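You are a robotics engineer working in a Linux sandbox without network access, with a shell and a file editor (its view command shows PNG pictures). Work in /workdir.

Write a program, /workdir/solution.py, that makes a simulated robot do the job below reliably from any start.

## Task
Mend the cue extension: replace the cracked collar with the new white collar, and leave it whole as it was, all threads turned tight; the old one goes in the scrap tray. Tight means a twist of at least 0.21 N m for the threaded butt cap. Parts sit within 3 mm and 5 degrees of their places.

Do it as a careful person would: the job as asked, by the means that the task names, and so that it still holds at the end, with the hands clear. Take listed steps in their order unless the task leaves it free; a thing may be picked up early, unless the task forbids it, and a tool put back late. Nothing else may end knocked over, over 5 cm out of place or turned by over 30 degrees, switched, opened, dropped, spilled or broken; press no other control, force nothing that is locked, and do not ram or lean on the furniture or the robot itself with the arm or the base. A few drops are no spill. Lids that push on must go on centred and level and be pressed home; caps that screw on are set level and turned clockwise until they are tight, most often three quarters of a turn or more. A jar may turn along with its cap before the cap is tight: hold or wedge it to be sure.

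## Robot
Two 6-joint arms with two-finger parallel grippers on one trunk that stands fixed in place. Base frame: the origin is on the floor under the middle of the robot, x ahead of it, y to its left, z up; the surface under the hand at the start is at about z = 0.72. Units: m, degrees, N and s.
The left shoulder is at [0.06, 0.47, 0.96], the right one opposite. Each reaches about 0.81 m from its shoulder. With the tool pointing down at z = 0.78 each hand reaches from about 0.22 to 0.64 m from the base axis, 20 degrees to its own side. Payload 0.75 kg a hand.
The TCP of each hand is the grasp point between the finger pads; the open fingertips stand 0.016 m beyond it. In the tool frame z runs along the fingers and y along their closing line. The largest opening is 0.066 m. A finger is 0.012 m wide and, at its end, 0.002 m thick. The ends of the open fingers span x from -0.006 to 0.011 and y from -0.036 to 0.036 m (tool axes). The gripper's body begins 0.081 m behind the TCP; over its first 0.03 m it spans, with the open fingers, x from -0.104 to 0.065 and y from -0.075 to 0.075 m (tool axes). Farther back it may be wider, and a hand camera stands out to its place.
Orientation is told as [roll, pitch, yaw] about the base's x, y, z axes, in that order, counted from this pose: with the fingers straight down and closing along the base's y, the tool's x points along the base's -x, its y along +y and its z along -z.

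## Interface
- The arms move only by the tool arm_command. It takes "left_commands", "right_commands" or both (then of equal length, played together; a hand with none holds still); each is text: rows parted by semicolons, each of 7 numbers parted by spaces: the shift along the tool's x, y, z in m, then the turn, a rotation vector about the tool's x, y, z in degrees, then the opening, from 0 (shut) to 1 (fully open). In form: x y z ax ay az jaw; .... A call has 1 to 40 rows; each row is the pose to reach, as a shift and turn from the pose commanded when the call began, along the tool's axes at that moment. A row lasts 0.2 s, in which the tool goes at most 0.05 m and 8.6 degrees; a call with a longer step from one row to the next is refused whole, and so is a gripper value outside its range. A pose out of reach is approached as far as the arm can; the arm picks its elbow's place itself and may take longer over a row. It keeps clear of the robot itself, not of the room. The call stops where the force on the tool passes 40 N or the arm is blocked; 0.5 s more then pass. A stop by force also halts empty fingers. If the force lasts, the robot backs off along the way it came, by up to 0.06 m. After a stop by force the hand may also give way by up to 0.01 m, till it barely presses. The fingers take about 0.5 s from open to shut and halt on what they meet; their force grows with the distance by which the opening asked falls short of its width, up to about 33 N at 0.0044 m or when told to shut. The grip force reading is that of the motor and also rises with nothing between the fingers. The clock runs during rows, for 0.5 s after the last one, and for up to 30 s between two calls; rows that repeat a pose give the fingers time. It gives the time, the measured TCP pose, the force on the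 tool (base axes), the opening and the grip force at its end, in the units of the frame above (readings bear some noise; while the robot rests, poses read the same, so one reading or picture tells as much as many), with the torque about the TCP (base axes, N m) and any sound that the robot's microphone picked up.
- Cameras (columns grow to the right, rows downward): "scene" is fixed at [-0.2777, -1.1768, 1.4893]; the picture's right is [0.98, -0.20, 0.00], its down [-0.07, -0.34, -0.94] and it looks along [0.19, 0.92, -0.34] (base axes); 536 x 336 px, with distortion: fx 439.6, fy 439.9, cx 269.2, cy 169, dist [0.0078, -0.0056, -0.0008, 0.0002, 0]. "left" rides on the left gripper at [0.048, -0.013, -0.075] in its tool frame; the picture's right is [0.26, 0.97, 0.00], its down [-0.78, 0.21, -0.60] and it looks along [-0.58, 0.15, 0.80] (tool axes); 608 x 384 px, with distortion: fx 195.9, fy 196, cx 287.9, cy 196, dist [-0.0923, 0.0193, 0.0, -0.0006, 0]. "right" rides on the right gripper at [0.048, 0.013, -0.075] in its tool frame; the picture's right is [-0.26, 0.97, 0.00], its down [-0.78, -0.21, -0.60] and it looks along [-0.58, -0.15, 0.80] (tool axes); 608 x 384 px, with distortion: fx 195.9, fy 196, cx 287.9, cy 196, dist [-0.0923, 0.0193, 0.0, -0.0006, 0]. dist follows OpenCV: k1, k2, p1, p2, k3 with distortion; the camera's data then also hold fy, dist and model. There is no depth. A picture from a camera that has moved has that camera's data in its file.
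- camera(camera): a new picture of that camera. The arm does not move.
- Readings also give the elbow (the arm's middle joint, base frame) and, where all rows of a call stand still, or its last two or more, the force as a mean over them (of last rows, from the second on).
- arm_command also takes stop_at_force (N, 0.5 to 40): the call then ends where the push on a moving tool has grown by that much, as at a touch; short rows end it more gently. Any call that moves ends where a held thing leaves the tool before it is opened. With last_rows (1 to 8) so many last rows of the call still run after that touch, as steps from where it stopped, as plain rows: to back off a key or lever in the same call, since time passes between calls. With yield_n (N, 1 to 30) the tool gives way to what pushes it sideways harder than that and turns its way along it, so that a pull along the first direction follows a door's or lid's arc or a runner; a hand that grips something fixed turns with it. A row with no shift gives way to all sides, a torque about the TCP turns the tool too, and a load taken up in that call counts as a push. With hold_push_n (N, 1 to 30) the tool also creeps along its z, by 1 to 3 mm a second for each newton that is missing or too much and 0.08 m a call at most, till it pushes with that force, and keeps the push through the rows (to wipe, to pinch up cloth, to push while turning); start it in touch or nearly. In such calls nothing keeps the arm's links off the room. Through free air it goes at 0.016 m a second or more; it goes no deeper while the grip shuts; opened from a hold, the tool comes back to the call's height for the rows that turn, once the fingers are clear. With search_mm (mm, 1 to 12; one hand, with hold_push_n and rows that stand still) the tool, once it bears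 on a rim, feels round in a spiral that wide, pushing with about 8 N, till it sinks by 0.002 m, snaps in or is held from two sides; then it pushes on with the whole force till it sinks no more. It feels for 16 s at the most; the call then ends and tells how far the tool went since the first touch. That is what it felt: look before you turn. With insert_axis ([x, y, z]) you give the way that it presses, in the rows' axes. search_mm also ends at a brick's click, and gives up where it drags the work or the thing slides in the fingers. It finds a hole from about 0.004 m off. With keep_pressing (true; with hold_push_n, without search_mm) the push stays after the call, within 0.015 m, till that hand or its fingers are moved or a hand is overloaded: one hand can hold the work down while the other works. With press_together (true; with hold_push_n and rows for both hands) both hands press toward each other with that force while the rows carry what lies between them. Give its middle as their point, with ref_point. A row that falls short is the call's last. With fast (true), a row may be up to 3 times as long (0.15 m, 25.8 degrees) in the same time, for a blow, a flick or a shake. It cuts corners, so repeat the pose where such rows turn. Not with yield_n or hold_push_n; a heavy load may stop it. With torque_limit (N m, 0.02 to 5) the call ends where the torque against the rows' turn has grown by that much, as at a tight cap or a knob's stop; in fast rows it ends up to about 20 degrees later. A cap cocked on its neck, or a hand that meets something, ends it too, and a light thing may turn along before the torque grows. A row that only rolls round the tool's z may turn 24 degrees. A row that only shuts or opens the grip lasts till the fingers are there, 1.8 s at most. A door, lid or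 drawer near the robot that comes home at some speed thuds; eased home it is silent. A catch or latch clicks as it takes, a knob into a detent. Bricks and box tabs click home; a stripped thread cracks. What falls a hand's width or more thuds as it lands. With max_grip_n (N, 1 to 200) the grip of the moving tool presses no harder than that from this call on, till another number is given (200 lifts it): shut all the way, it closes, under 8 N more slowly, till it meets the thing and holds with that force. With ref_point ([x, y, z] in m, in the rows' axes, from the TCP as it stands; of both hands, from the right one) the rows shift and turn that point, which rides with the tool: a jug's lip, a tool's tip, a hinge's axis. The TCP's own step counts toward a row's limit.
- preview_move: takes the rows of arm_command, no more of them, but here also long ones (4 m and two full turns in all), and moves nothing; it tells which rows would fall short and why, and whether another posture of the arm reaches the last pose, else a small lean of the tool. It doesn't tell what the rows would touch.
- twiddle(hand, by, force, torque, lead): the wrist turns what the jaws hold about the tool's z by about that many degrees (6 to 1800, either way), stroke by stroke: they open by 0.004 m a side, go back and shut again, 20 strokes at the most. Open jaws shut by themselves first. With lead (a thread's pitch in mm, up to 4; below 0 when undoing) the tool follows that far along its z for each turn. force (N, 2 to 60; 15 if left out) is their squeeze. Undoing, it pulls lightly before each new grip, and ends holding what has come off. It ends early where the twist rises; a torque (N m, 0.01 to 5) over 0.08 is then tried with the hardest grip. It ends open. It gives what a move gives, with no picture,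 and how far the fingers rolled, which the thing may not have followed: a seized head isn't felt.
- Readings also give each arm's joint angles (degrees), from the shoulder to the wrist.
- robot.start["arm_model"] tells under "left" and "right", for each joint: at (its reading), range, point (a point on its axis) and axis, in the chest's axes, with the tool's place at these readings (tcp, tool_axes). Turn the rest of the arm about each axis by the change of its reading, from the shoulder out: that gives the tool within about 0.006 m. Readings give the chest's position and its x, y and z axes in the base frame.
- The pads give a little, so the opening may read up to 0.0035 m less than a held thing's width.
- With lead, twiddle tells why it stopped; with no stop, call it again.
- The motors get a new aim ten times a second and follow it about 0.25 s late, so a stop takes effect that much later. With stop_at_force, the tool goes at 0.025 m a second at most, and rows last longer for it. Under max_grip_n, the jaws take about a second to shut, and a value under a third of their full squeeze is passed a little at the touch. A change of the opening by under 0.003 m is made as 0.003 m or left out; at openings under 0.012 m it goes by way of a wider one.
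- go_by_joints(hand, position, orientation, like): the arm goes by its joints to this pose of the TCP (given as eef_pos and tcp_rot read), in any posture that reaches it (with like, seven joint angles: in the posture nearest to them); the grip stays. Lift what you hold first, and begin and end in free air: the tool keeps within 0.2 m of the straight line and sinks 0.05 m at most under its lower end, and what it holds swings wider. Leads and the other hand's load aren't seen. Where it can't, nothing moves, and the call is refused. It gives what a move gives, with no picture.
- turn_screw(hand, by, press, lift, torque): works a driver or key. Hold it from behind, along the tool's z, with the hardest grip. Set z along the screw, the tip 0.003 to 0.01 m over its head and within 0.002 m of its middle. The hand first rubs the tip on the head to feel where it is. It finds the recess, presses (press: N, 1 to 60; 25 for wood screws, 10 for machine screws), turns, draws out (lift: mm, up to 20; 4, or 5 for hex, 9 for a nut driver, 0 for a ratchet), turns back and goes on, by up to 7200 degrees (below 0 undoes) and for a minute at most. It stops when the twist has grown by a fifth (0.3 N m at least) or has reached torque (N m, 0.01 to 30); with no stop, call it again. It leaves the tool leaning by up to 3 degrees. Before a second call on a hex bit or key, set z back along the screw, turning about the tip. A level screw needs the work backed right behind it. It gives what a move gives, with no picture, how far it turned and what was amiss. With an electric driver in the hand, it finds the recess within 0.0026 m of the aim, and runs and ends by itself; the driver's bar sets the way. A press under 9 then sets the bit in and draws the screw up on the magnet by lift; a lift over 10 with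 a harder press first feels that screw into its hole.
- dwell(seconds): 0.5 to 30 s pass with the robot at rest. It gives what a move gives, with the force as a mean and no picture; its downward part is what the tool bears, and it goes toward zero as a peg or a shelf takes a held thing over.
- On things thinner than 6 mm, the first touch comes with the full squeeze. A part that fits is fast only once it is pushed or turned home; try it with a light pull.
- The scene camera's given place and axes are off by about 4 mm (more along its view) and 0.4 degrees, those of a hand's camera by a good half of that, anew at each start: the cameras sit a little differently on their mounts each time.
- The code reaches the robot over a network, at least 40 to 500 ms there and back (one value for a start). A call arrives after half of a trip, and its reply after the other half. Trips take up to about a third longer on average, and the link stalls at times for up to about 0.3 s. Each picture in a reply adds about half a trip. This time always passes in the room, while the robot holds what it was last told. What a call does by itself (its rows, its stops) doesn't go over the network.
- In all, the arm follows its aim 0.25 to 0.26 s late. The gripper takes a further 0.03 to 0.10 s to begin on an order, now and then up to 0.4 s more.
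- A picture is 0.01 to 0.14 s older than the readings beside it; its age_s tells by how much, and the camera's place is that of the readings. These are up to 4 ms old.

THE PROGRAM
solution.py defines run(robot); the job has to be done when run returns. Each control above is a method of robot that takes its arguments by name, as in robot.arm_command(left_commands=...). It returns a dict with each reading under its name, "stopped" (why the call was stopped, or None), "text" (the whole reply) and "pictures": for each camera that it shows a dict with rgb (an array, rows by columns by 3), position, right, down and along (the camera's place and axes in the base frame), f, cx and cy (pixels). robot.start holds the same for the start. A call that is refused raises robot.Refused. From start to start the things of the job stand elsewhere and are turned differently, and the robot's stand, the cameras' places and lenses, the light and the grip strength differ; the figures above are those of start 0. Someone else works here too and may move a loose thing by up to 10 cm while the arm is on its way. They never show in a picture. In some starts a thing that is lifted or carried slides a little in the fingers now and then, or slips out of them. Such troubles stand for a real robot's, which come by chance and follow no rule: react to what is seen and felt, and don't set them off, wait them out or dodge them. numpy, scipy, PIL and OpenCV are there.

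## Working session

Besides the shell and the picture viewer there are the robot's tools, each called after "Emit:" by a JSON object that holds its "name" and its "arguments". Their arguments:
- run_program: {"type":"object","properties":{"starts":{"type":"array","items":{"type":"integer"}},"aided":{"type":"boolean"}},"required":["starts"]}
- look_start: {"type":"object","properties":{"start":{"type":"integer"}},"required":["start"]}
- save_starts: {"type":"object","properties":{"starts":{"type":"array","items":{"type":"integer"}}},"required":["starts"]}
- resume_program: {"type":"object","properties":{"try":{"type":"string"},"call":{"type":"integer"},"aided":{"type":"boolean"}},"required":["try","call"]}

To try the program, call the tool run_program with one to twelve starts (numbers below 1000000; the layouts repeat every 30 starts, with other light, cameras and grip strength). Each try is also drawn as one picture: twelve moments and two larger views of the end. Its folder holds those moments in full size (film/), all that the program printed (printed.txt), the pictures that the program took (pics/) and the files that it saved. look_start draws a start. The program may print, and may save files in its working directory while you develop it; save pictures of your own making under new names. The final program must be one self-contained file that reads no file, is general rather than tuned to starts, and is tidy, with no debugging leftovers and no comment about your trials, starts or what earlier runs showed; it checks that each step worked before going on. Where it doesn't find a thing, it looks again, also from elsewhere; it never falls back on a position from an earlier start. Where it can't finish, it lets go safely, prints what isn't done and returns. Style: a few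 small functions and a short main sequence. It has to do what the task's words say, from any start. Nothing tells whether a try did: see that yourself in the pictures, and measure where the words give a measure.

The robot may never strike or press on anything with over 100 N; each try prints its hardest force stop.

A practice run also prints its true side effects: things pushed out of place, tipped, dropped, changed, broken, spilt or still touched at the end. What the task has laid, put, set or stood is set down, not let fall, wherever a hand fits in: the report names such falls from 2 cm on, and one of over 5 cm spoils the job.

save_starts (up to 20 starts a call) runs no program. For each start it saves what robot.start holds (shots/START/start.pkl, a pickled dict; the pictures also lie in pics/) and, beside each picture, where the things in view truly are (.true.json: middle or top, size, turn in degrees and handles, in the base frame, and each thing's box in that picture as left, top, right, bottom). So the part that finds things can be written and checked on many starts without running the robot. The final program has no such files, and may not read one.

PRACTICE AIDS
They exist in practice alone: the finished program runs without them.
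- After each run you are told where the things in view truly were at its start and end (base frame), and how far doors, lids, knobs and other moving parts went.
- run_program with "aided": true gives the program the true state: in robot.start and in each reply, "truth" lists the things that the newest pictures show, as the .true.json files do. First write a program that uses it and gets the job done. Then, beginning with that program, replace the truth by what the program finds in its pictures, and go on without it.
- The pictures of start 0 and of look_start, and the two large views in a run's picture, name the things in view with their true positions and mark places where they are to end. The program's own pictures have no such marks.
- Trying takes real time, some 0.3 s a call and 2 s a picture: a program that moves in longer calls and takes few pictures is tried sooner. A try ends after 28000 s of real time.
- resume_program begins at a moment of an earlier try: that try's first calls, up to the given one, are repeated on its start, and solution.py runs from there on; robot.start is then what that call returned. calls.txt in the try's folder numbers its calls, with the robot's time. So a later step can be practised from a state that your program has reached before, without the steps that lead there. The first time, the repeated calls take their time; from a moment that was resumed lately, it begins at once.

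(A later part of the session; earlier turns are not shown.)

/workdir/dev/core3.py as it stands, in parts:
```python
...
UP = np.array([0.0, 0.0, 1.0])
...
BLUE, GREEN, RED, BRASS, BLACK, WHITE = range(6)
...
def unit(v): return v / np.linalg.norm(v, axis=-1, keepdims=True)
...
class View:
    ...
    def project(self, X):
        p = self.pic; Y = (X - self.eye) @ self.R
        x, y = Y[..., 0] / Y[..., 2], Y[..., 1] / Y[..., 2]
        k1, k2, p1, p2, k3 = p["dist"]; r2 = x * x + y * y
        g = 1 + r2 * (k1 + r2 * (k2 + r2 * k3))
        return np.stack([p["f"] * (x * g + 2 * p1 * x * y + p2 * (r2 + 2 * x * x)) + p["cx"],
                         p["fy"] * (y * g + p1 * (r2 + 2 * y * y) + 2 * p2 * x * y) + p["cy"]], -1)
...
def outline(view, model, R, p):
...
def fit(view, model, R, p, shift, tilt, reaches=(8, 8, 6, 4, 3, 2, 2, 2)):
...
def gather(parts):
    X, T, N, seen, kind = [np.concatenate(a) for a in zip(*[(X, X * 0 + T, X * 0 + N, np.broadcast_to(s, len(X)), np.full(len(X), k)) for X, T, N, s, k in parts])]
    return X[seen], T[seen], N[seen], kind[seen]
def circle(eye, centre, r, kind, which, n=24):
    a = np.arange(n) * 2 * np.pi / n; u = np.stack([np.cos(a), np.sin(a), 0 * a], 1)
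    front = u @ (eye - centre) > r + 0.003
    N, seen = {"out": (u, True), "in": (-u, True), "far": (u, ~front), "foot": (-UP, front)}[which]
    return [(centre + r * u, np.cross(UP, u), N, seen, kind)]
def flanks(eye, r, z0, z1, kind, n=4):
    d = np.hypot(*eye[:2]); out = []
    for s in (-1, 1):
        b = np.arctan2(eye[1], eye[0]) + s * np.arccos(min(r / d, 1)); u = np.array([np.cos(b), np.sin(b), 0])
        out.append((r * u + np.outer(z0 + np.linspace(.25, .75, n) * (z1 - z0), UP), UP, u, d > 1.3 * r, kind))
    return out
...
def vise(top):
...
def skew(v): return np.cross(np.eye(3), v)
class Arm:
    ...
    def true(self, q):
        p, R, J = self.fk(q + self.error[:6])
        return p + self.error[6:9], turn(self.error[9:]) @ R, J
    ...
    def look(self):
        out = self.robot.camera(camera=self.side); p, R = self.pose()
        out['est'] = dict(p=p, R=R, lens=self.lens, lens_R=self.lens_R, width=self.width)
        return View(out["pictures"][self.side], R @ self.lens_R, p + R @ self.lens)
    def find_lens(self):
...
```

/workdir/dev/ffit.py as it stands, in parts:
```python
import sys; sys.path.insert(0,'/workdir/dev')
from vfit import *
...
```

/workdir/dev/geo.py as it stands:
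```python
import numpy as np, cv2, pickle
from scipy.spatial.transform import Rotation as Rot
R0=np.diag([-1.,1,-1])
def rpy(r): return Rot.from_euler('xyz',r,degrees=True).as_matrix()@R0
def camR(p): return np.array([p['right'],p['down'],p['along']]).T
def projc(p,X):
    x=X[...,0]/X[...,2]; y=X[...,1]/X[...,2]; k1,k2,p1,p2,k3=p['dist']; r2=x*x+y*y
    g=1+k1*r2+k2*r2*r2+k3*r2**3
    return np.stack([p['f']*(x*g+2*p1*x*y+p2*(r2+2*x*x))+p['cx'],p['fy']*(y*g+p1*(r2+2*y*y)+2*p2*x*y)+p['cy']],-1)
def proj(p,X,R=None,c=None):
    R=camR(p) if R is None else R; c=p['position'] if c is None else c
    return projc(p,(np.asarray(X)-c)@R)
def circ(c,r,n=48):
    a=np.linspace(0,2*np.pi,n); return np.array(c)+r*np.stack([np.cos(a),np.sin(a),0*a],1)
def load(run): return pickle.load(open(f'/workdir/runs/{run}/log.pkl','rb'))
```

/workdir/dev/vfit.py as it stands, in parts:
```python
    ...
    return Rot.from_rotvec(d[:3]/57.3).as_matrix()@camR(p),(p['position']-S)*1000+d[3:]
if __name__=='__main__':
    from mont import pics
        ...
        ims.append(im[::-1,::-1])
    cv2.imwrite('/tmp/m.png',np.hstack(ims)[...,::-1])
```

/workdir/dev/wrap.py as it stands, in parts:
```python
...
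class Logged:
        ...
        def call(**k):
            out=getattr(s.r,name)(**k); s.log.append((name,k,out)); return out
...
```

```bash
cd /workdir; grep "   #" runs/008_start56/printed.txt | cut -c1-50 | awk '{printf "%s %s| ", $1, $2}'; cat > dev/crop.py <<'E'
import sys; sys.path.insert(0,'/workdir/dev')
from geo import *
# crop.py run cols scale x0 x1 y0 y1 call...
L=load(sys.argv[1]); cols=int(sys.argv[2]); sc=float(sys.argv[3]); x0,x1,y0,y1=map(int,sys.argv[4:8]); ims=[]
for i in map(int,sys.argv[8:]):
    p=list(L[i][2]['pictures'].values())[0]; im=p['rgb'][::-1,::-1]
    im=cv2.resize(im[y0:y1,x0:x1],None,fx=sc,fy=sc,interpolation=cv2.INTER_CUBIC); cv2.putText(im,str(i),(5,20),0,.6,(255,255,0),2); ims.append(im)
while len(ims)%cols: ims.append(ims[0]*0)
cv2.imwrite('/tmp/m.png',np.vstack([np.hstack(ims[i:i+cols]) for i in range(0,len(ims),cols)])[...,::-1])
E
python3 dev/crop.py 008_start56 5 2 250 390 130 290 18 95 124 150 200 21 98 127 153 203 27 104 133 159 209 222 225 231 212 214
```

```text
#16 [('push-on| #18 [('push-on| #21 [('push-on| #25 [('push-on| #27 [('push-on| #50 [('threaded| #60 [('threaded| #70 [('threaded| #83 [('threaded| #92 [('threaded| #95 [('threaded| #98 [('threaded| #102 [('threaded| #104 [('threaded| #122 [('blue| #124 [('blue| #127 [('blue| #131 [('blue| #133 [('blue| #148 [('brass| #150 [('brass| #153 [('brass| #157 [('brass| #159 [('brass| #171 [('red| #173 [('red| #176 [('red| #180 [('red| #182 [('red| #198 [('silver| #200 [('silver| #203 [('silver| #207 [('silver| #209 [('silver| #220 [('cracked| #222 [('cracked| #225 [('cracked| #229 [('cracked| #231 [('cracked| 
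```

View /tmp/m.png

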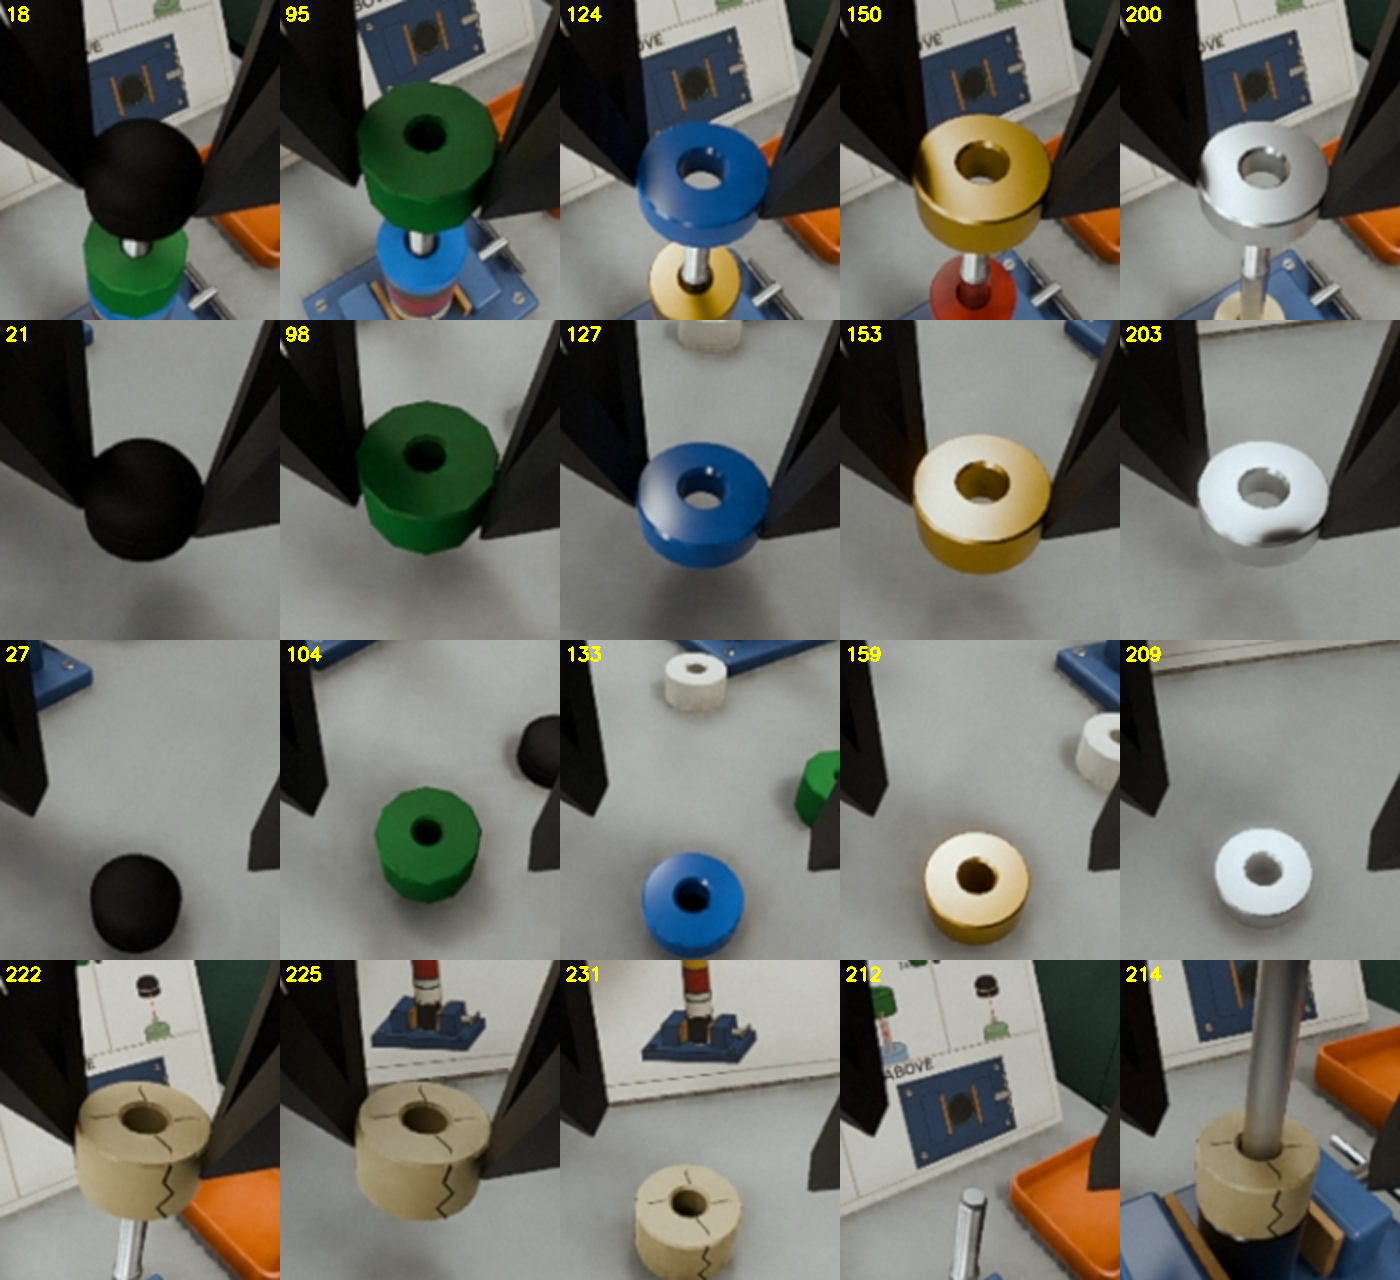

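```bash
cd /workdir; cat > dev/ov.py <<'E'
import sys; sys.path.insert(0,'/workdir/dev')
from geo import *
from core3 import *
L=load('008_start56'); pv=np.array([.415,.06,.72])
def view(i):
    o=L[i][2]; e=o['est']; return View(list(o['pictures'].values())[0],e['R']@e['lens_R'],e['p']+e['R']@e['lens'])
ims=[]; S=6
for i,circs in [(8,[(.0136,.147),(.0136,.159),(.008,.165)]),(109,[(.0158,.115),(.0158,.125),(.00516,.125),(.004,.159)]),(138,[(.0158,.101),(.0158,.115),(.00516,.115),(.004,.159)]),(212,[(.0158,.063),(.004,.159),(.004,.11)])]:
    v=view(i); c=v.project(pv+UP*np.mean([z for r,z in circs])).astype(int); W=55
    im=cv2.resize(v.pic['rgb'][c[1]-W:c[1]+W,c[0]-W:c[0]+W],None,fx=S,fy=S,interpolation=cv2.INTER_CUBIC)
    im=(255*(im/255)**.7).astype('u1')
    for r,z in circs:
        for u in (v.project(circ(pv+UP*z,r,40))-(c-W)+.5)*S-.5: cv2.circle(im,tuple(np.round(u).astype(int)),1,(255,0,255),-1)
    ims.append(im[::-1,::-1])
cv2.imwrite('/tmp/m.png',np.vstack([np.hstack(ims[:2]),np.hstack(ims[2:])])[...,::-1])
E
python3 dev/ov.py
```

```text
(no output)
```

View /tmp/m.png

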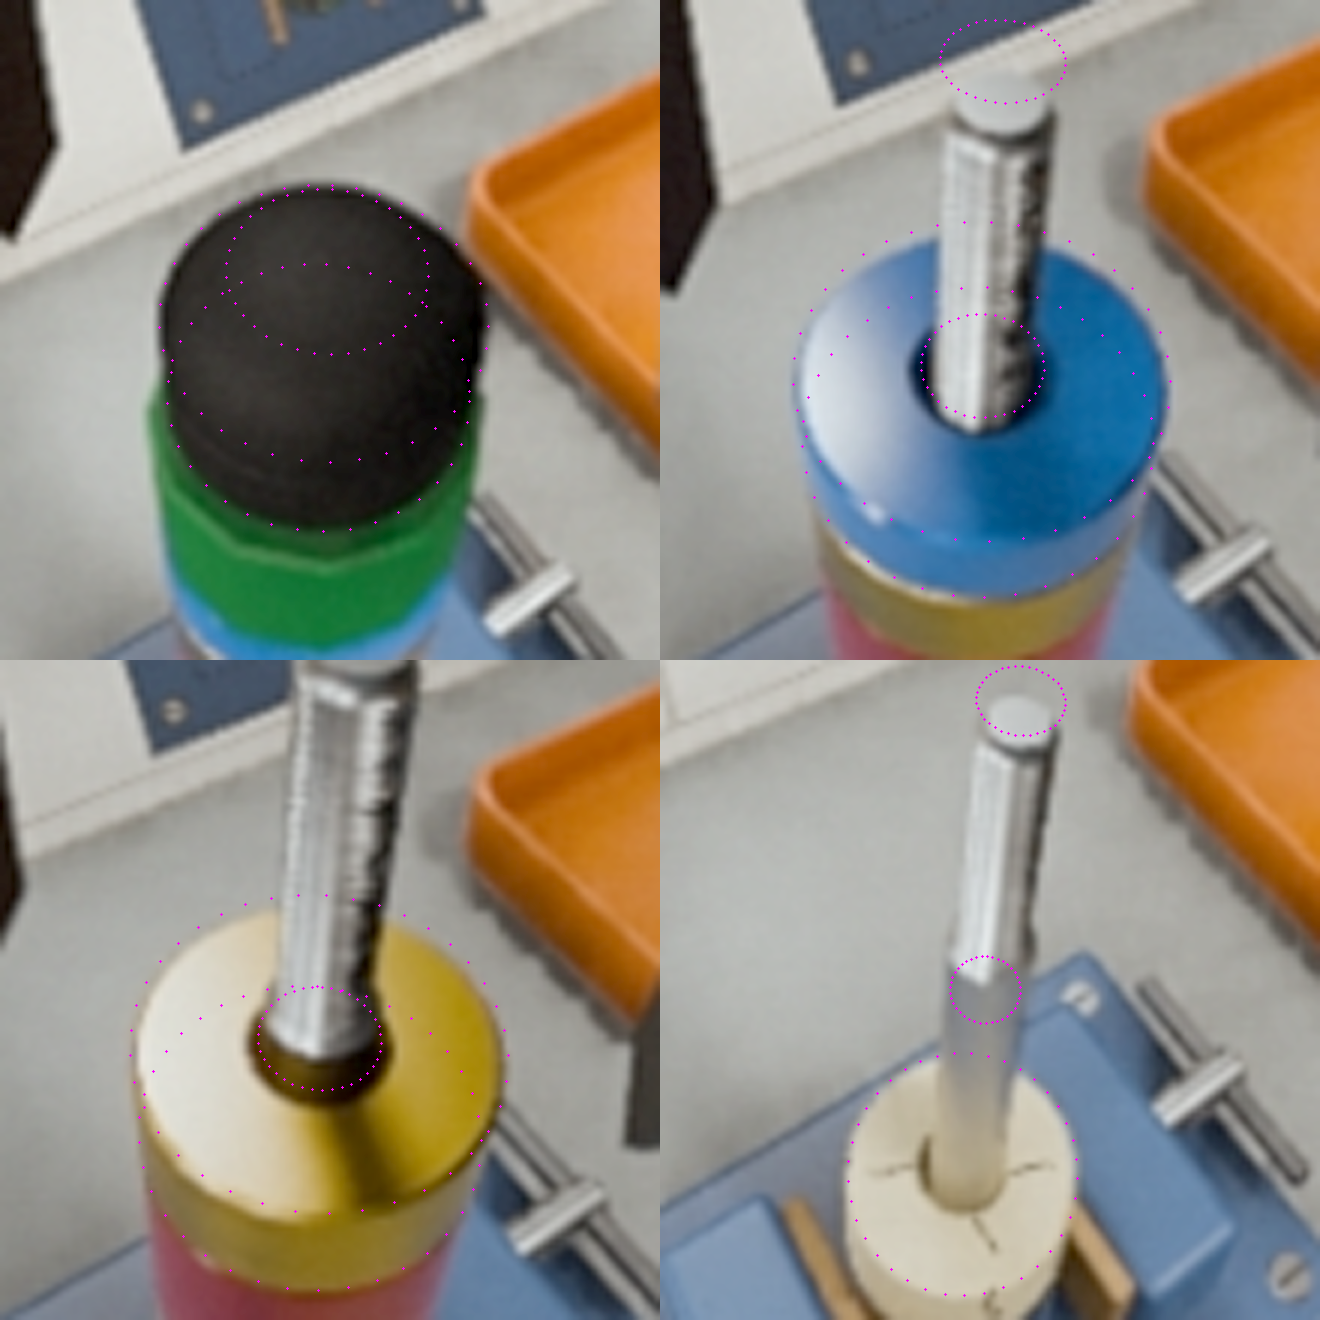

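```bash
cd /workdir; cat > dev/rfit.py <<'E'
import sys; sys.path.insert(0,'/workdir/dev')
from geo import *
import core3
from core3 import *
np.set_printoptions(precision=2,suppress=True,linewidth=200)
L=load('008_start56'); pv=np.array([.415,.06,.72])
ANY=6
def view(i,L=L):
    o=L[i][2]; e=o['est']; return View(list(o['pictures'].values())[0],e['R']@e['lens_R'],e['p']+e['R']@e['lens'])
def edges(self,u,n,kind,reach):
    s = np.arange(-reach - 2, reach + 2.01, 0.5); r = np.arange(len(u)); prof = 0
    for k in (-0.7, 0.7, 0):
        P = (u[:, None] + s[None, :, None] * n[:, None] + k * (n[:, ::-1] * [-1, 1])[:, None]).astype("f4")
        prof = prof + cv2.remap(self.img, P[..., 0], P[..., 1], cv2.INTER_CUBIC) / 3
    c = map_coordinates(self.kinds, [P[..., 1], P[..., 0], np.broadcast_to(np.minimum(kind,5)[:, None], P.shape[:2])], order=1)
    g = np.linalg.norm(gaussian_filter1d(prof, 1.0, axis=1, order=1), axis=2) * 2
    mid = g[:, 4:-4]
    score = mid * np.where(kind[:,None]==ANY,1,np.clip(c[:, 1:-7] - c[:, 7:-1], 0, 1)) * (mid >= g[:, 3:-5]) * (mid >= g[:, 5:-3])
    i = score.argmax(1) + 4; a, b, c = g[r, i - 1], g[r, i], g[r, i + 1]
    return s[i] + 0.25 * (a - c) / np.minimum(a - 2 * b + c, -1e-6), np.clip(score.max(1) / 0.08, 0, 1) ** 2
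View.edges=edges
def silhouette(eye,profile,n=40):
    a=np.arange(60)*np.pi/30; X=np.concatenate([np.stack([r*np.cos(a),r*np.sin(a),z+0*a],1) for r,z in profile])
    mid=X.mean(0); frame=np.linalg.svd([mid-eye])[2]; Y=(X-eye)@frame.T; u=Y[:,1:]/Y[:,:1]
    k=cv2.convexHull((u*1e3).astype('f4'),returnPoints=False)[:,0]; k=np.r_[k,k[0]]
    along=np.r_[0,np.cumsum(np.linalg.norm(np.diff(u[k],axis=0),axis=1))]; at=np.arange(n)/n*along[-1]
    j=np.searchsorted(along,at,'right')-1; T=X[k[j+1]]-X[k[j]]; P=X[k[j]]+T*((at-along[j])/np.diff(along)[j])[:,None]
    return [(P,T,P-mid,True,ANY)]
def ring(h,R=.0158,c=.0008,rh=.0056,hole=True,dz=0):
    prof=[(R-c,0),(R,c),(R,h-c),(R-c,h)]
    return lambda eye: gather(silhouette(eye,prof)+(circle(eye,UP*(h-dz),rh,ANY,'in',16) if hole else []))
def draw(v,model,R,p,S=5,W=50):
    X,u,n,G,kind=outline(v,model,R,p); m,w=v.edges(u,n,kind,2); c=u.mean(0).astype(int)
    im=cv2.resize(np.pad(v.pic['rgb'],((W,W),(W,W),(0,0)))[c[1]:c[1]+2*W,c[0]:c[0]+2*W],None,fx=S,fy=S,interpolation=cv2.INTER_CUBIC); im=(255*(im/255)**.7).astype('u1')
    for a,b,ww in zip(u,u+m[:,None]*n,w):
        f=lambda x: tuple(np.round((x-(c-W)+.5)*S-.5).astype(int))
        cv2.circle(im,f(a),1,(255,0,255),-1)
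        if ww>.1: cv2.line(im,f(a),f(b),(0,255,255),1)
    return im[::-1,::-1]
def sheet(ims,cols):
    while len(ims)%cols: ims.append(ims[0]*0)
    cv2.imwrite('/tmp/m.png',np.vstack([np.hstack(ims[i:i+cols]) for i in range(0,len(ims),cols)])[...,::-1])
def tr(i,name,L=L): return np.array([t['centre'] for t in L[i][2]['truth'] if name in t['name']][0])
if __name__=='__main__':
  for name,h,idx in [('cap',.02,(95,98,102,104)),('blue',.01,(122,124,127,131,133)),('brass',.014,(148,150,153,157,159)),('sleeve',.028,(171,173,176,180,182)),('silver',.01,(198,200,203,207,209)),('cracked',.018,(220,222,225,229,231))]:
    for i in idx:
        v=view(i); p0=tr(i,name)-UP*h/2; e=L[i][2]['est']; m=ring(h,R=.0155 if name=='cap' else .0158,c=.0003 if name=='cap' else .0008)
        best=max((fit(v,m,np.eye(3),p0+d,.003,.01,(4,3,2,2,2)) for d in np.random.default_rng(0).normal(0,.002,(8,3))),key=lambda r:r[2])
        R,p,share,info=best
        X,u,n,G,kind=outline(v,m,R,p); mm,w=v.edges(u,n,kind,2)
        print(name,i,'%.2f'%share,'vs truth',(p-p0)*1e3,'in hand',e['R'].T@(p-e['p'])*1e3,'hole res %.2f'%np.median(mm[40:]),'sil %.2f'%np.median(mm[:40]))
E
python3 dev/rfit.py
```

```text
cap 95 0.79 vs truth [ 0.22 -0.53 -2.6 ] in hand [-1.26 -0.12 21.34] hole res 0.65 sil 0.09
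cap 98 0.80 vs truth [-1.01  3.01  0.2 ] in hand [-1.26  0.12 21.43] hole res 0.75 sil 0.09
cap 102 0.88 vs truth [-1.55  3.51  1.39] in hand [-0.84 -0.22 19.62] hole res 0.47 sil 0.04
cap 104 0.86 vs truth [-1.11  2.49  0.76] in hand [-4.29 -0.29 56.08] hole res 0.52 sil 0.09
blue 122 0.70 vs truth [ 0.51  0.95 -0.54] in hand [ 4.26  0.2  20.15] hole res -0.18 sil -0.08
blue 124 0.73 vs truth [-0.11 -0.12 -1.04] in hand [ 3.62  0.28 20.78] hole res -0.65 sil -0.02
blue 127 0.75 vs truth [0.1  0.79 1.72] in hand [ 3.5   0.25 21.33] hole res -0.91 sil 0.05
blue 131 0.79 vs truth [-1.19  2.01  1.68] in hand [ 4.33  0.66 20.45] hole res -0.60 sil 0.07
blue 133 0.98 vs truth [-0.91  1.73  1.88] in hand [12.47  0.71 62.06] hole res -0.32 sil 0.02
brass 148 0.61 vs truth [-0.8  -0.02 -0.64] in hand [ 5.17 -0.34 20.3 ] hole res -1.03 sil -0.07
brass 150 0.80 vs truth [-0.3   0.13 -0.11] in hand [ 5.35 -0.37 19.78] hole res -0.94 sil -0.18
brass 153 0.75 vs truth [0.27 0.93 0.36] in hand [ 5.2   0.18 20.65] hole res -1.09 sil -0.05
brass 157 0.75 vs truth [-0.36  1.02  0.56] in hand [ 5.66 -0.17 19.33] hole res -0.78 sil 0.03
brass 159 0.86 vs truth [-0.3   0.7   0.47] in hand [ 9.52  0.39 57.88] hole res -0.76 sil -0.00
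sleeve 171 0.64 vs truth [ 0.58  0.11 -1.23] in hand [ 6.56  0.24 31.79] hole res -1.22 sil -0.07
sleeve 173 0.77 vs truth [ 1.17 -0.56 -1.41] in hand [ 6.12  0.17 31.84] hole res -0.88 sil 0.05
sleeve 176 0.73 vs truth [ 0.73  0.98 -0.67] in hand [ 6.1   0.   32.01] hole res -1.13 sil -0.04
sleeve 180 0.80 vs truth [ 0.96  1.31 -1.52] in hand [ 6.68 -0.4  32.04] hole res -0.55 sil 0.04
sleeve 182 0.93 vs truth [ 0.54  1.32 -1.7 ] in hand [11.67  0.07 68.93] hole res -0.12 sil 0.05
silver 198 0.68 vs truth [ 0.39 -0.52 -0.86] in hand [ 3.75  0.11 20.83] hole res -0.94 sil -0.09
silver 200 0.68 vs truth [ 0.93 -0.86 -0.32] in hand [ 3.62  0.   20.42] hole res -1.09 sil -0.03
silver 203 0.75 vs truth [ 0.88 -0.5   0.35] in hand [ 3.54  0.02 20.67] hole res -0.96 sil -0.07
silver 207 0.71 vs truth [ 5.   -2.76 -3.72] in hand [-0.04  0.7  24.22] hole res 0.32 sil -0.13
silver 209 0.93 vs truth [ 0.73 -0.48  0.16] in hand [ 3.97 -0.38 59.96] hole res -0.60 sil -0.02
cracked 220 0.66 vs truth [-0.57  0.61 -1.06] in hand [ 7.91  0.45 24.99] hole res 0.03 sil -0.07
cracked 222 0.86 vs truth [ 0.39 -0.46 -0.56] in hand [ 7.38  0.05 24.89] hole res -0.70 sil -0.01
cracked 225 0.79 vs truth [ 0.17 -0.74  0.03] in hand [ 7.3  -0.04 25.05] hole res -0.65 sil 0.00
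cracked 229 0.82 vs truth [ 0.7  -0.47 -0.97] in hand [ 8.01 -0.06 25.48] hole res -0.01 sil 0.18
cracked 231 0.88 vs truth [ 0.81 -0.29 -0.77] in hand [15.83  2.24 61.56] hole res 0.34 sil 0.09
```

```bash
cd /workdir; cat > dev/t1.py <<'E'
from rfit import *
ims=[]
for name,h,z0,idx in [('cap',.02,.125,(30,36,54,95)),('blue',.01,.115,(107,109,112,124)),('brass',.014,.101,(136,138,143,150)),('sleeve',.028,.073,(162,164,173)),('silver',.01,.063,(185,187,200)),('cracked',.018,.045,(212,214,218))]:
    for i in idx:
        if 'est' not in L[i][2]: print('no',i); continue
        v=view(i); on=i not in (95,124,150,173,200); p0=pv+UP*z0 if on else tr(i,name)-UP*h/2
        m=ring(h,R=.0155 if name=='cap' else .0158,c=.0003 if name=='cap' else .0008,rh=.0053 if name=='cap' else .006)
        R,p,share,info=fit(v,m,np.eye(3),p0,.003,.01,(4,3,2,2,2)); e=L[i][2]['est']; x=unit(e['R'][:,0]*[1,1,0])
        print(name,i,'%.2f'%share,'toward cam %.2f side %.2f up %.2f'%((p-p0)@x*1e3,(p-p0)@np.cross(UP,x)*1e3,(p-p0)[2]*1e3))
        if i in (36,95,112,124,143,150,173,200): ims.append(draw(v,m,R,p,S=4,W=45))
sheet(ims,4)
E
cd dev; python3 t1.py
```

```text
cap 30 0.79 toward cam -0.70 side -0.23 up -2.78
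cap 36 0.91 toward cam 0.04 side -0.13 up -0.96
cap 54 0.77 toward cam -0.10 side -0.24 up -0.18
cap 95 0.79 toward cam -0.49 side 0.06 up -2.46
blue 107 0.80 toward cam 0.43 side -0.06 up -0.20
blue 109 0.73 toward cam -0.32 side 0.12 up -1.53
blue 112 0.64 toward cam 0.14 side -0.01 up -0.88
blue 124 0.84 toward cam 0.01 side 0.28 up -1.00
brass 136 0.84 toward cam -0.57 side 0.65 up -2.93
brass 138 0.89 toward cam 0.09 side 0.18 up -1.02
brass 143 0.79 toward cam 0.17 side 0.12 up -0.80
brass 150 0.86 toward cam 0.11 side -0.19 up -0.55
sleeve 162 0.68 toward cam 1.19 side 0.22 up 1.00
sleeve 164 0.80 toward cam -0.27 side -0.15 up -1.60
sleeve 173 0.89 toward cam -1.18 side -0.51 up -1.37
silver 185 0.88 toward cam -0.59 side -0.70 up -2.87
silver 187 0.64 toward cam -0.01 side -0.32 up -1.26
silver 200 0.79 toward cam -1.22 side -0.05 up -0.27
cracked 212 0.84 toward cam 0.81 side -0.06 up 1.46
cracked 214 0.80 toward cam 0.67 side -0.31 up -0.83
cracked 218 0.80 toward cam 0.88 side -0.31 up -0.72
```

View /tmp/m.png

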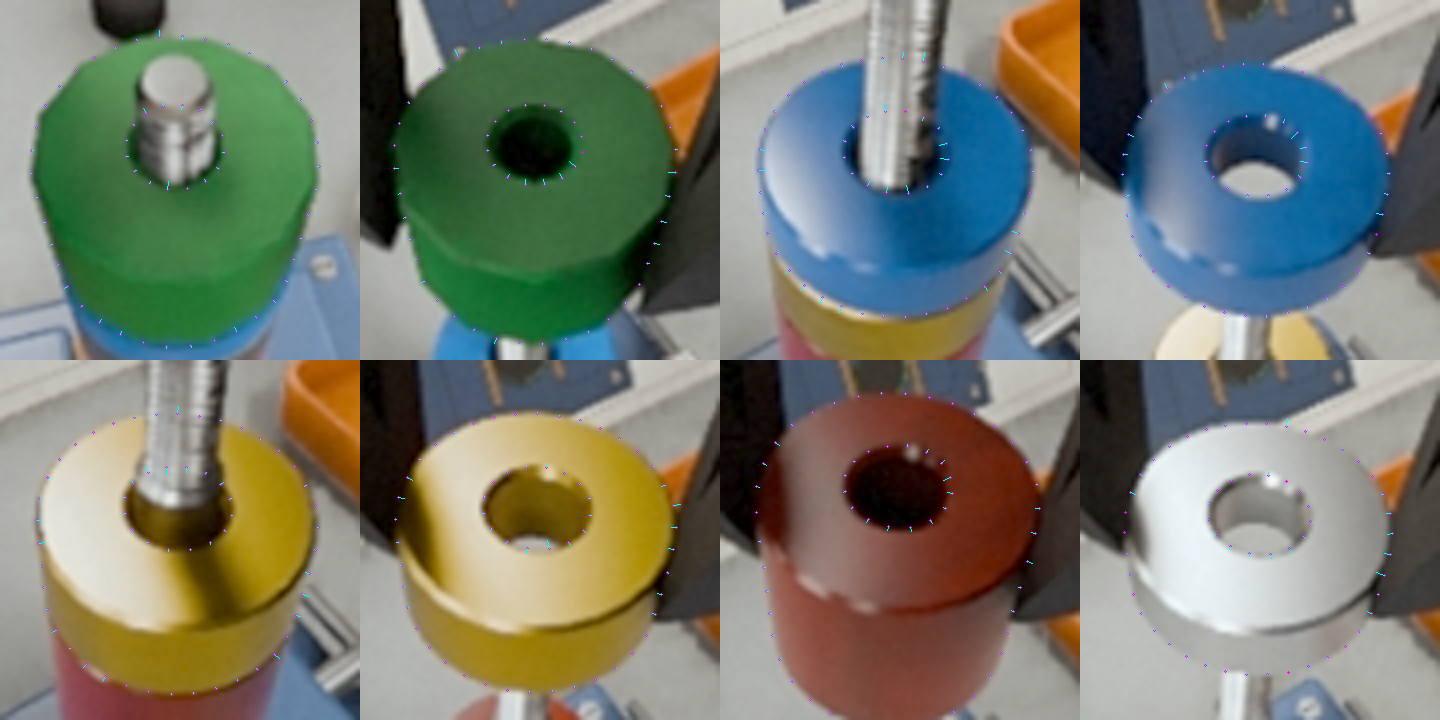

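```bash
cd /workdir/dev; cat > t2.py <<'E'
from rfit import *
import json,glob
class Rb: start=L[0][2]
a=Arm(Rb,'left'); print(a.points*1e3, np.degrees(a.low),np.degrees(a.high),a.tool[0], np.degrees(a.q0)); print(a.axes)
print(np.linalg.norm(np.diff(a.points,axis=0),axis=1), np.linalg.norm(a.tool[0]-a.points[4]))
for s in range(30):
    T={}
    for f in glob.glob(f'../shots/{s}/pics/*.true.json'):
        d=json.load(open(f)); d=d if isinstance(d,list) else d.get('things',d)
        for t in d: T[t['name']]=t
    rod=[t['centre'] for n,t in T.items() if any(w in n for w in('bumper','sleeve','cap','cracked','brass','silver'))]
    lf=[t for n,t in T.items() if 'leaflet' in n]
    if rod and lf: print(s,(np.array(lf[0]['centre'])-rod[0])[:2]*1e3,lf[0]['yaw'],lf[0].get('tilt'),lf[0]['size'],end=' | ')
print()
for name,h,idx in [('bump',.018,(18,21,25,27)),('cap',.02,(95,98,102,104)),('blue',.01,(122,124,127,131,133)),('brass',.014,(148,150,153,157,159)),('sleeve',.028,(171,173,176,180,182)),('silver',.01,(198,200,203,207,209)),('cracked',.018,(220,222,225,229,231)),('white',.018,(133,))]:
    for i in idx[1::2] or idx:
        v=view(i); p0=tr(i,name)+UP*h/2; u=v.project(circ(p0,.0105,7)[:6]).round().astype(int)
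        hsv=cv2.cvtColor(v.img,cv2.COLOR_RGB2HSV)[u[:,1],u[:,0]]
        print(name,i,' '.join('%3d/%.2f/%.2f'%tuple(x) for x in hsv))
E
python3 t2.py
```

```text
[[  60.1  470.   911.9]
 [  60.1  470.   960. ]
 [ 118.3  400.5 1252.1]
 [ 246.5  247.2 1260.3]
 [ 310.6  170.6 1264.4]
 [ 309.6  171.9 1159.6]] [-171. -100.   27. -171. -101. -171.] [171.  66. 174. 171. 122. 171.] [0.31 0.17 1.06] [50.08  6.01 81.65 -0.03 93.24 49.85]
[[ 0.    0.   -1.  ]
 [ 0.77  0.64  0.  ]
 [ 0.77  0.64  0.  ]
 [-0.64  0.77 -0.04]
 [ 0.77  0.64  0.  ]
 [ 0.01 -0.01  1.  ]]
[0.05 0.31 0.2  0.1  0.1 ] 0.1998234470726596
3 [251.  68.] -101.0 0 [0.42, 0.193, 0.265] | 6 [268.  59.] -71.0 0 [0.42, 0.193, 0.265] | 7 [264.  99.] -74.0 0 [0.42, 0.193, 0.265] | 16 [226. -14.] -89.0 0 [0.42, 0.193, 0.265] | 18 [260.  15.] -105.0 0 [0.42, 0.193, 0.265] | 19 [279.  37.] -97.0 0 [0.42, 0.193, 0.265] | 20 [277. 108.] -109.0 0 [0.42, 0.193, 0.265] | 22 [289.  74.] -81.0 0 [0.42, 0.193, 0.265] | 26 [230.  -8.] -90.0 0 [0.42, 0.193, 0.265] | 
bump 21 210/0.02/1.18   0/1.00/0.01  26/0.31/0.09  59/1.00/0.01 194/0.02/1.12 220/0.02/1.16
bump 27  32/0.09/0.26  36/0.14/0.19  36/0.28/0.14  25/0.27/0.05   9/0.01/0.97 339/0.02/1.02
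cap 98 123/0.53/0.46 124/0.75/0.26 125/0.71/0.31 124/0.58/0.44 125/0.58/0.45 122/0.56/0.46
cap 104 125/0.60/0.59 125/0.60/0.64 127/0.66/0.57 127/0.65/0.55 125/0.61/0.55 126/0.62/0.57
blue 124 211/0.83/0.81 219/0.47/0.77 216/0.59/0.90 209/0.98/0.80 208/0.98/0.77 209/0.96/0.84
blue 131 214/0.72/1.03 222/0.19/1.33 217/0.51/1.12 209/0.98/0.95 209/0.97/0.90 209/0.96/0.94
brass 150  38/0.30/1.33  38/0.37/1.31  37/0.22/1.36  42/0.68/1.15  45/0.99/0.98  42/0.75/1.11
brass 157  37/0.08/1.51  53/0.02/1.57  51/0.02/1.57  40/0.36/1.39  41/0.62/1.29  38/0.32/1.41
sleeve 173   8/0.59/0.66  10/0.32/0.63   9/0.40/0.77  10/0.90/0.48  10/0.97/0.47   9/0.86/0.51
sleeve 180  11/0.99/0.64  11/0.90/0.60   9/1.00/0.61   8/1.00/0.48  11/1.00/0.57   9/1.00/0.55
silver 200 212/0.07/1.38 211/0.08/1.47 208/0.08/1.50 240/0.01/1.03  15/0.03/0.83 199/0.02/1.00
silver 207 211/0.09/1.61 212/0.08/1.62 210/0.09/1.65 209/0.07/1.47 212/0.07/1.47 214/0.08/1.55
cracked 222  40/0.25/1.04  37/0.33/0.79  38/0.26/0.99  41/0.30/0.96  41/0.32/0.84  41/0.26/1.06
cracked 229  37/0.21/1.17  39/0.20/1.17  40/0.19/1.16  38/0.21/1.14  39/0.22/1.14  39/0.20/1.17
white 133 216/0.03/1.51 215/0.04/1.50 219/0.03/1.50 216/0.03/1.48 219/0.03/1.50 215/0.04/1.52
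```

```bash
cd /workdir/dev; cat > t3.py <<'E'
from rfit import *
import re
def plate(top,rod=False):
    full=vise(top)
    def model(eye):
        X,T,N,k=full(eye); keep=X[:,2]<.02
        parts=[(X[keep],T[keep],N[keep],True,BLUE)]
        if rod: parts+=flanks(eye,.0036,max(top,.118)+.002,.152,ANY,8)+(flanks(eye,.004,top,.11,ANY,8) if top<.1 else [])
        return gather(parts)
    return model
tops={4:.165,6:.165,8:.165,14:.165,18:.145,30:.145,36:.125,50:.125,54:.125,95:.125,107:.125,109:.125,112:.125,124:.115,136:.115,138:.115,150:.101,162:.101,164:.101}
for i,top in tops.items():
    v=view(i); r=[]
    for m in (vise(top),plate(top),plate(top,top<.13)):
        R,p,s,info=fit(v,m,np.eye(3),pv,.01,3); r.append(p+R@UP*.156)
    e=L[i][2]['est']; x=unit(e['R'][:,0]*[1,1,0]); B=np.array([x,np.cross(UP,x),UP])
    J=np.hstack([np.eye(3),-skew(UP*.156)]); 
    print(i,top,'plate-full',B@(r[1]-r[0])*1e3,' rod-full',B@(r[2]-r[0])*1e3, 'sd',np.sqrt(np.diag(B@J@np.linalg.inv(info)@J.T@B.T))*1e3)
# rod top triangulation overlay
ims=[]
for i in (36,50,107,136,162,185,212,214):
    v=view(i); c=v.project(pv+UP*.15).astype(int); W=22; S=8
    if c.min()<W: continue
    im=cv2.resize(v.pic['rgb'][c[1]-W:c[1]+W,c[0]-W:c[0]+W],None,fx=S,fy=S,interpolation=cv2.INTER_CUBIC)
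    for r,z in [(.003,.1555),(.0036,.145)]:
        for u in (v.project(circ(pv+UP*z,r,20))-(c-W)+.5)*S-.5: cv2.circle(im,tuple(np.round(u).astype(int)),1,(255,0,255),-1)
    ims.append(im[::-1,::-1])
sheet(ims,4)
E
python3 t3.py
```

```text
4 0.165 plate-full [-1.33  1.79  0.58]  rod-full [-1.33  1.79  0.58] sd [2.13 1.73 0.63]
6 0.165 plate-full [-2.58 -0.06  0.32]  rod-full [-2.58 -0.06  0.32] sd [1.72 1.23 0.34]
8 0.165 plate-full [-1.98  0.75  0.09]  rod-full [-1.98  0.75  0.09] sd [1.7  1.13 0.31]
14 0.165 plate-full [-1.81 -0.09  0.04]  rod-full [-1.81 -0.09  0.04] sd [1.63 1.02 0.28]
18 0.145 plate-full [-1.95  0.61 -0.11]  rod-full [-1.95  0.61 -0.11] sd [1.83 1.19 0.34]
30 0.145 plate-full [-0.84  0.99  0.05]  rod-full [-0.84  0.99  0.05] sd [3.09 1.45 0.38]
36 0.125 plate-full [0.31 2.09 0.16]  rod-full [1.34 0.35 0.01] sd [0.79 0.2  0.26]
50 0.125 plate-full [-0.02  0.85  0.02]  rod-full [ 3.29  0.33 -0.19] sd [1.43 0.34 0.34]
54 0.125 plate-full [0.4  1.99 0.13]  rod-full [1.35 0.31 0.01] sd [0.95 0.19 0.28]
95 0.125 plate-full [-0.21  0.62  0.11]  rod-full [ 2.2   0.52 -0.01] sd [1.11 0.33 0.36]
107 0.125 plate-full [-2.51  0.13  0.04]  rod-full [3.18 0.53 0.03] sd [1.1  0.26 0.34]
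109 0.125 plate-full [-0.7   0.09  0.12]  rod-full [2.46 0.62 0.06] sd [0.7  0.16 0.23]
112 0.125 plate-full [0.01 0.4  0.15]  rod-full [1.54 0.36 0.11] sd [0.65 0.12 0.21]
124 0.115 plate-full [-2.5   1.05  0.21]  rod-full [-2.53  1.22  0.21] sd [1.41 0.26 0.31]
136 0.115 plate-full [-2.81  1.08  0.18]  rod-full [-0.78  1.28  0.13] sd [0.97 0.15 0.32]
138 0.115 plate-full [ 0.07 -0.2   0.07]  rod-full [1.5  0.21 0.07] sd [0.66 0.11 0.21]
150 0.101 plate-full [-1.57  0.36  0.15]  rod-full [-0.52 -0.17  0.1 ] sd [1.33 0.37 0.3 ]
162 0.101 plate-full [-1.68  0.33  0.18]  rod-full [0.53 0.25 0.05] sd [0.98 0.21 0.31]
164 0.101 plate-full [ 0.95 -0.25 -0.06]  rod-full [-3.76 -2.65 -0.11] sd [0.96 0.21 0.19]Traceback (most recent call last):
  File "/workdir/dev/t3.py", line 28, in <module>
    sheet(ims,4)
    ~~~~~^^^^^^^
  File "/workdir/dev/rfit.py", line 42, in sheet
    cv2.imwrite('/tmp/m.png',np.vstack([np.hstack(ims[i:i+cols]) for i in range(0,len(ims),cols)])[...,::-1])
                                        ~~~~~~~~~^^^^^^^^^^^^^^^
    return _nx.concatenate(arrs, 1, dtype=dtype, casting=casting)
           ~~~~~~~~~~~~~~~^^^^^^^^^^^^^^^^^^^^^^^^^^^^^^^^^^^^^^^
ValueError: all the input array dimensions except for the concatenation axis must match exactly, but along dimension 0, the array at index 0 has size 352 and the array at index 3 has size 160
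```

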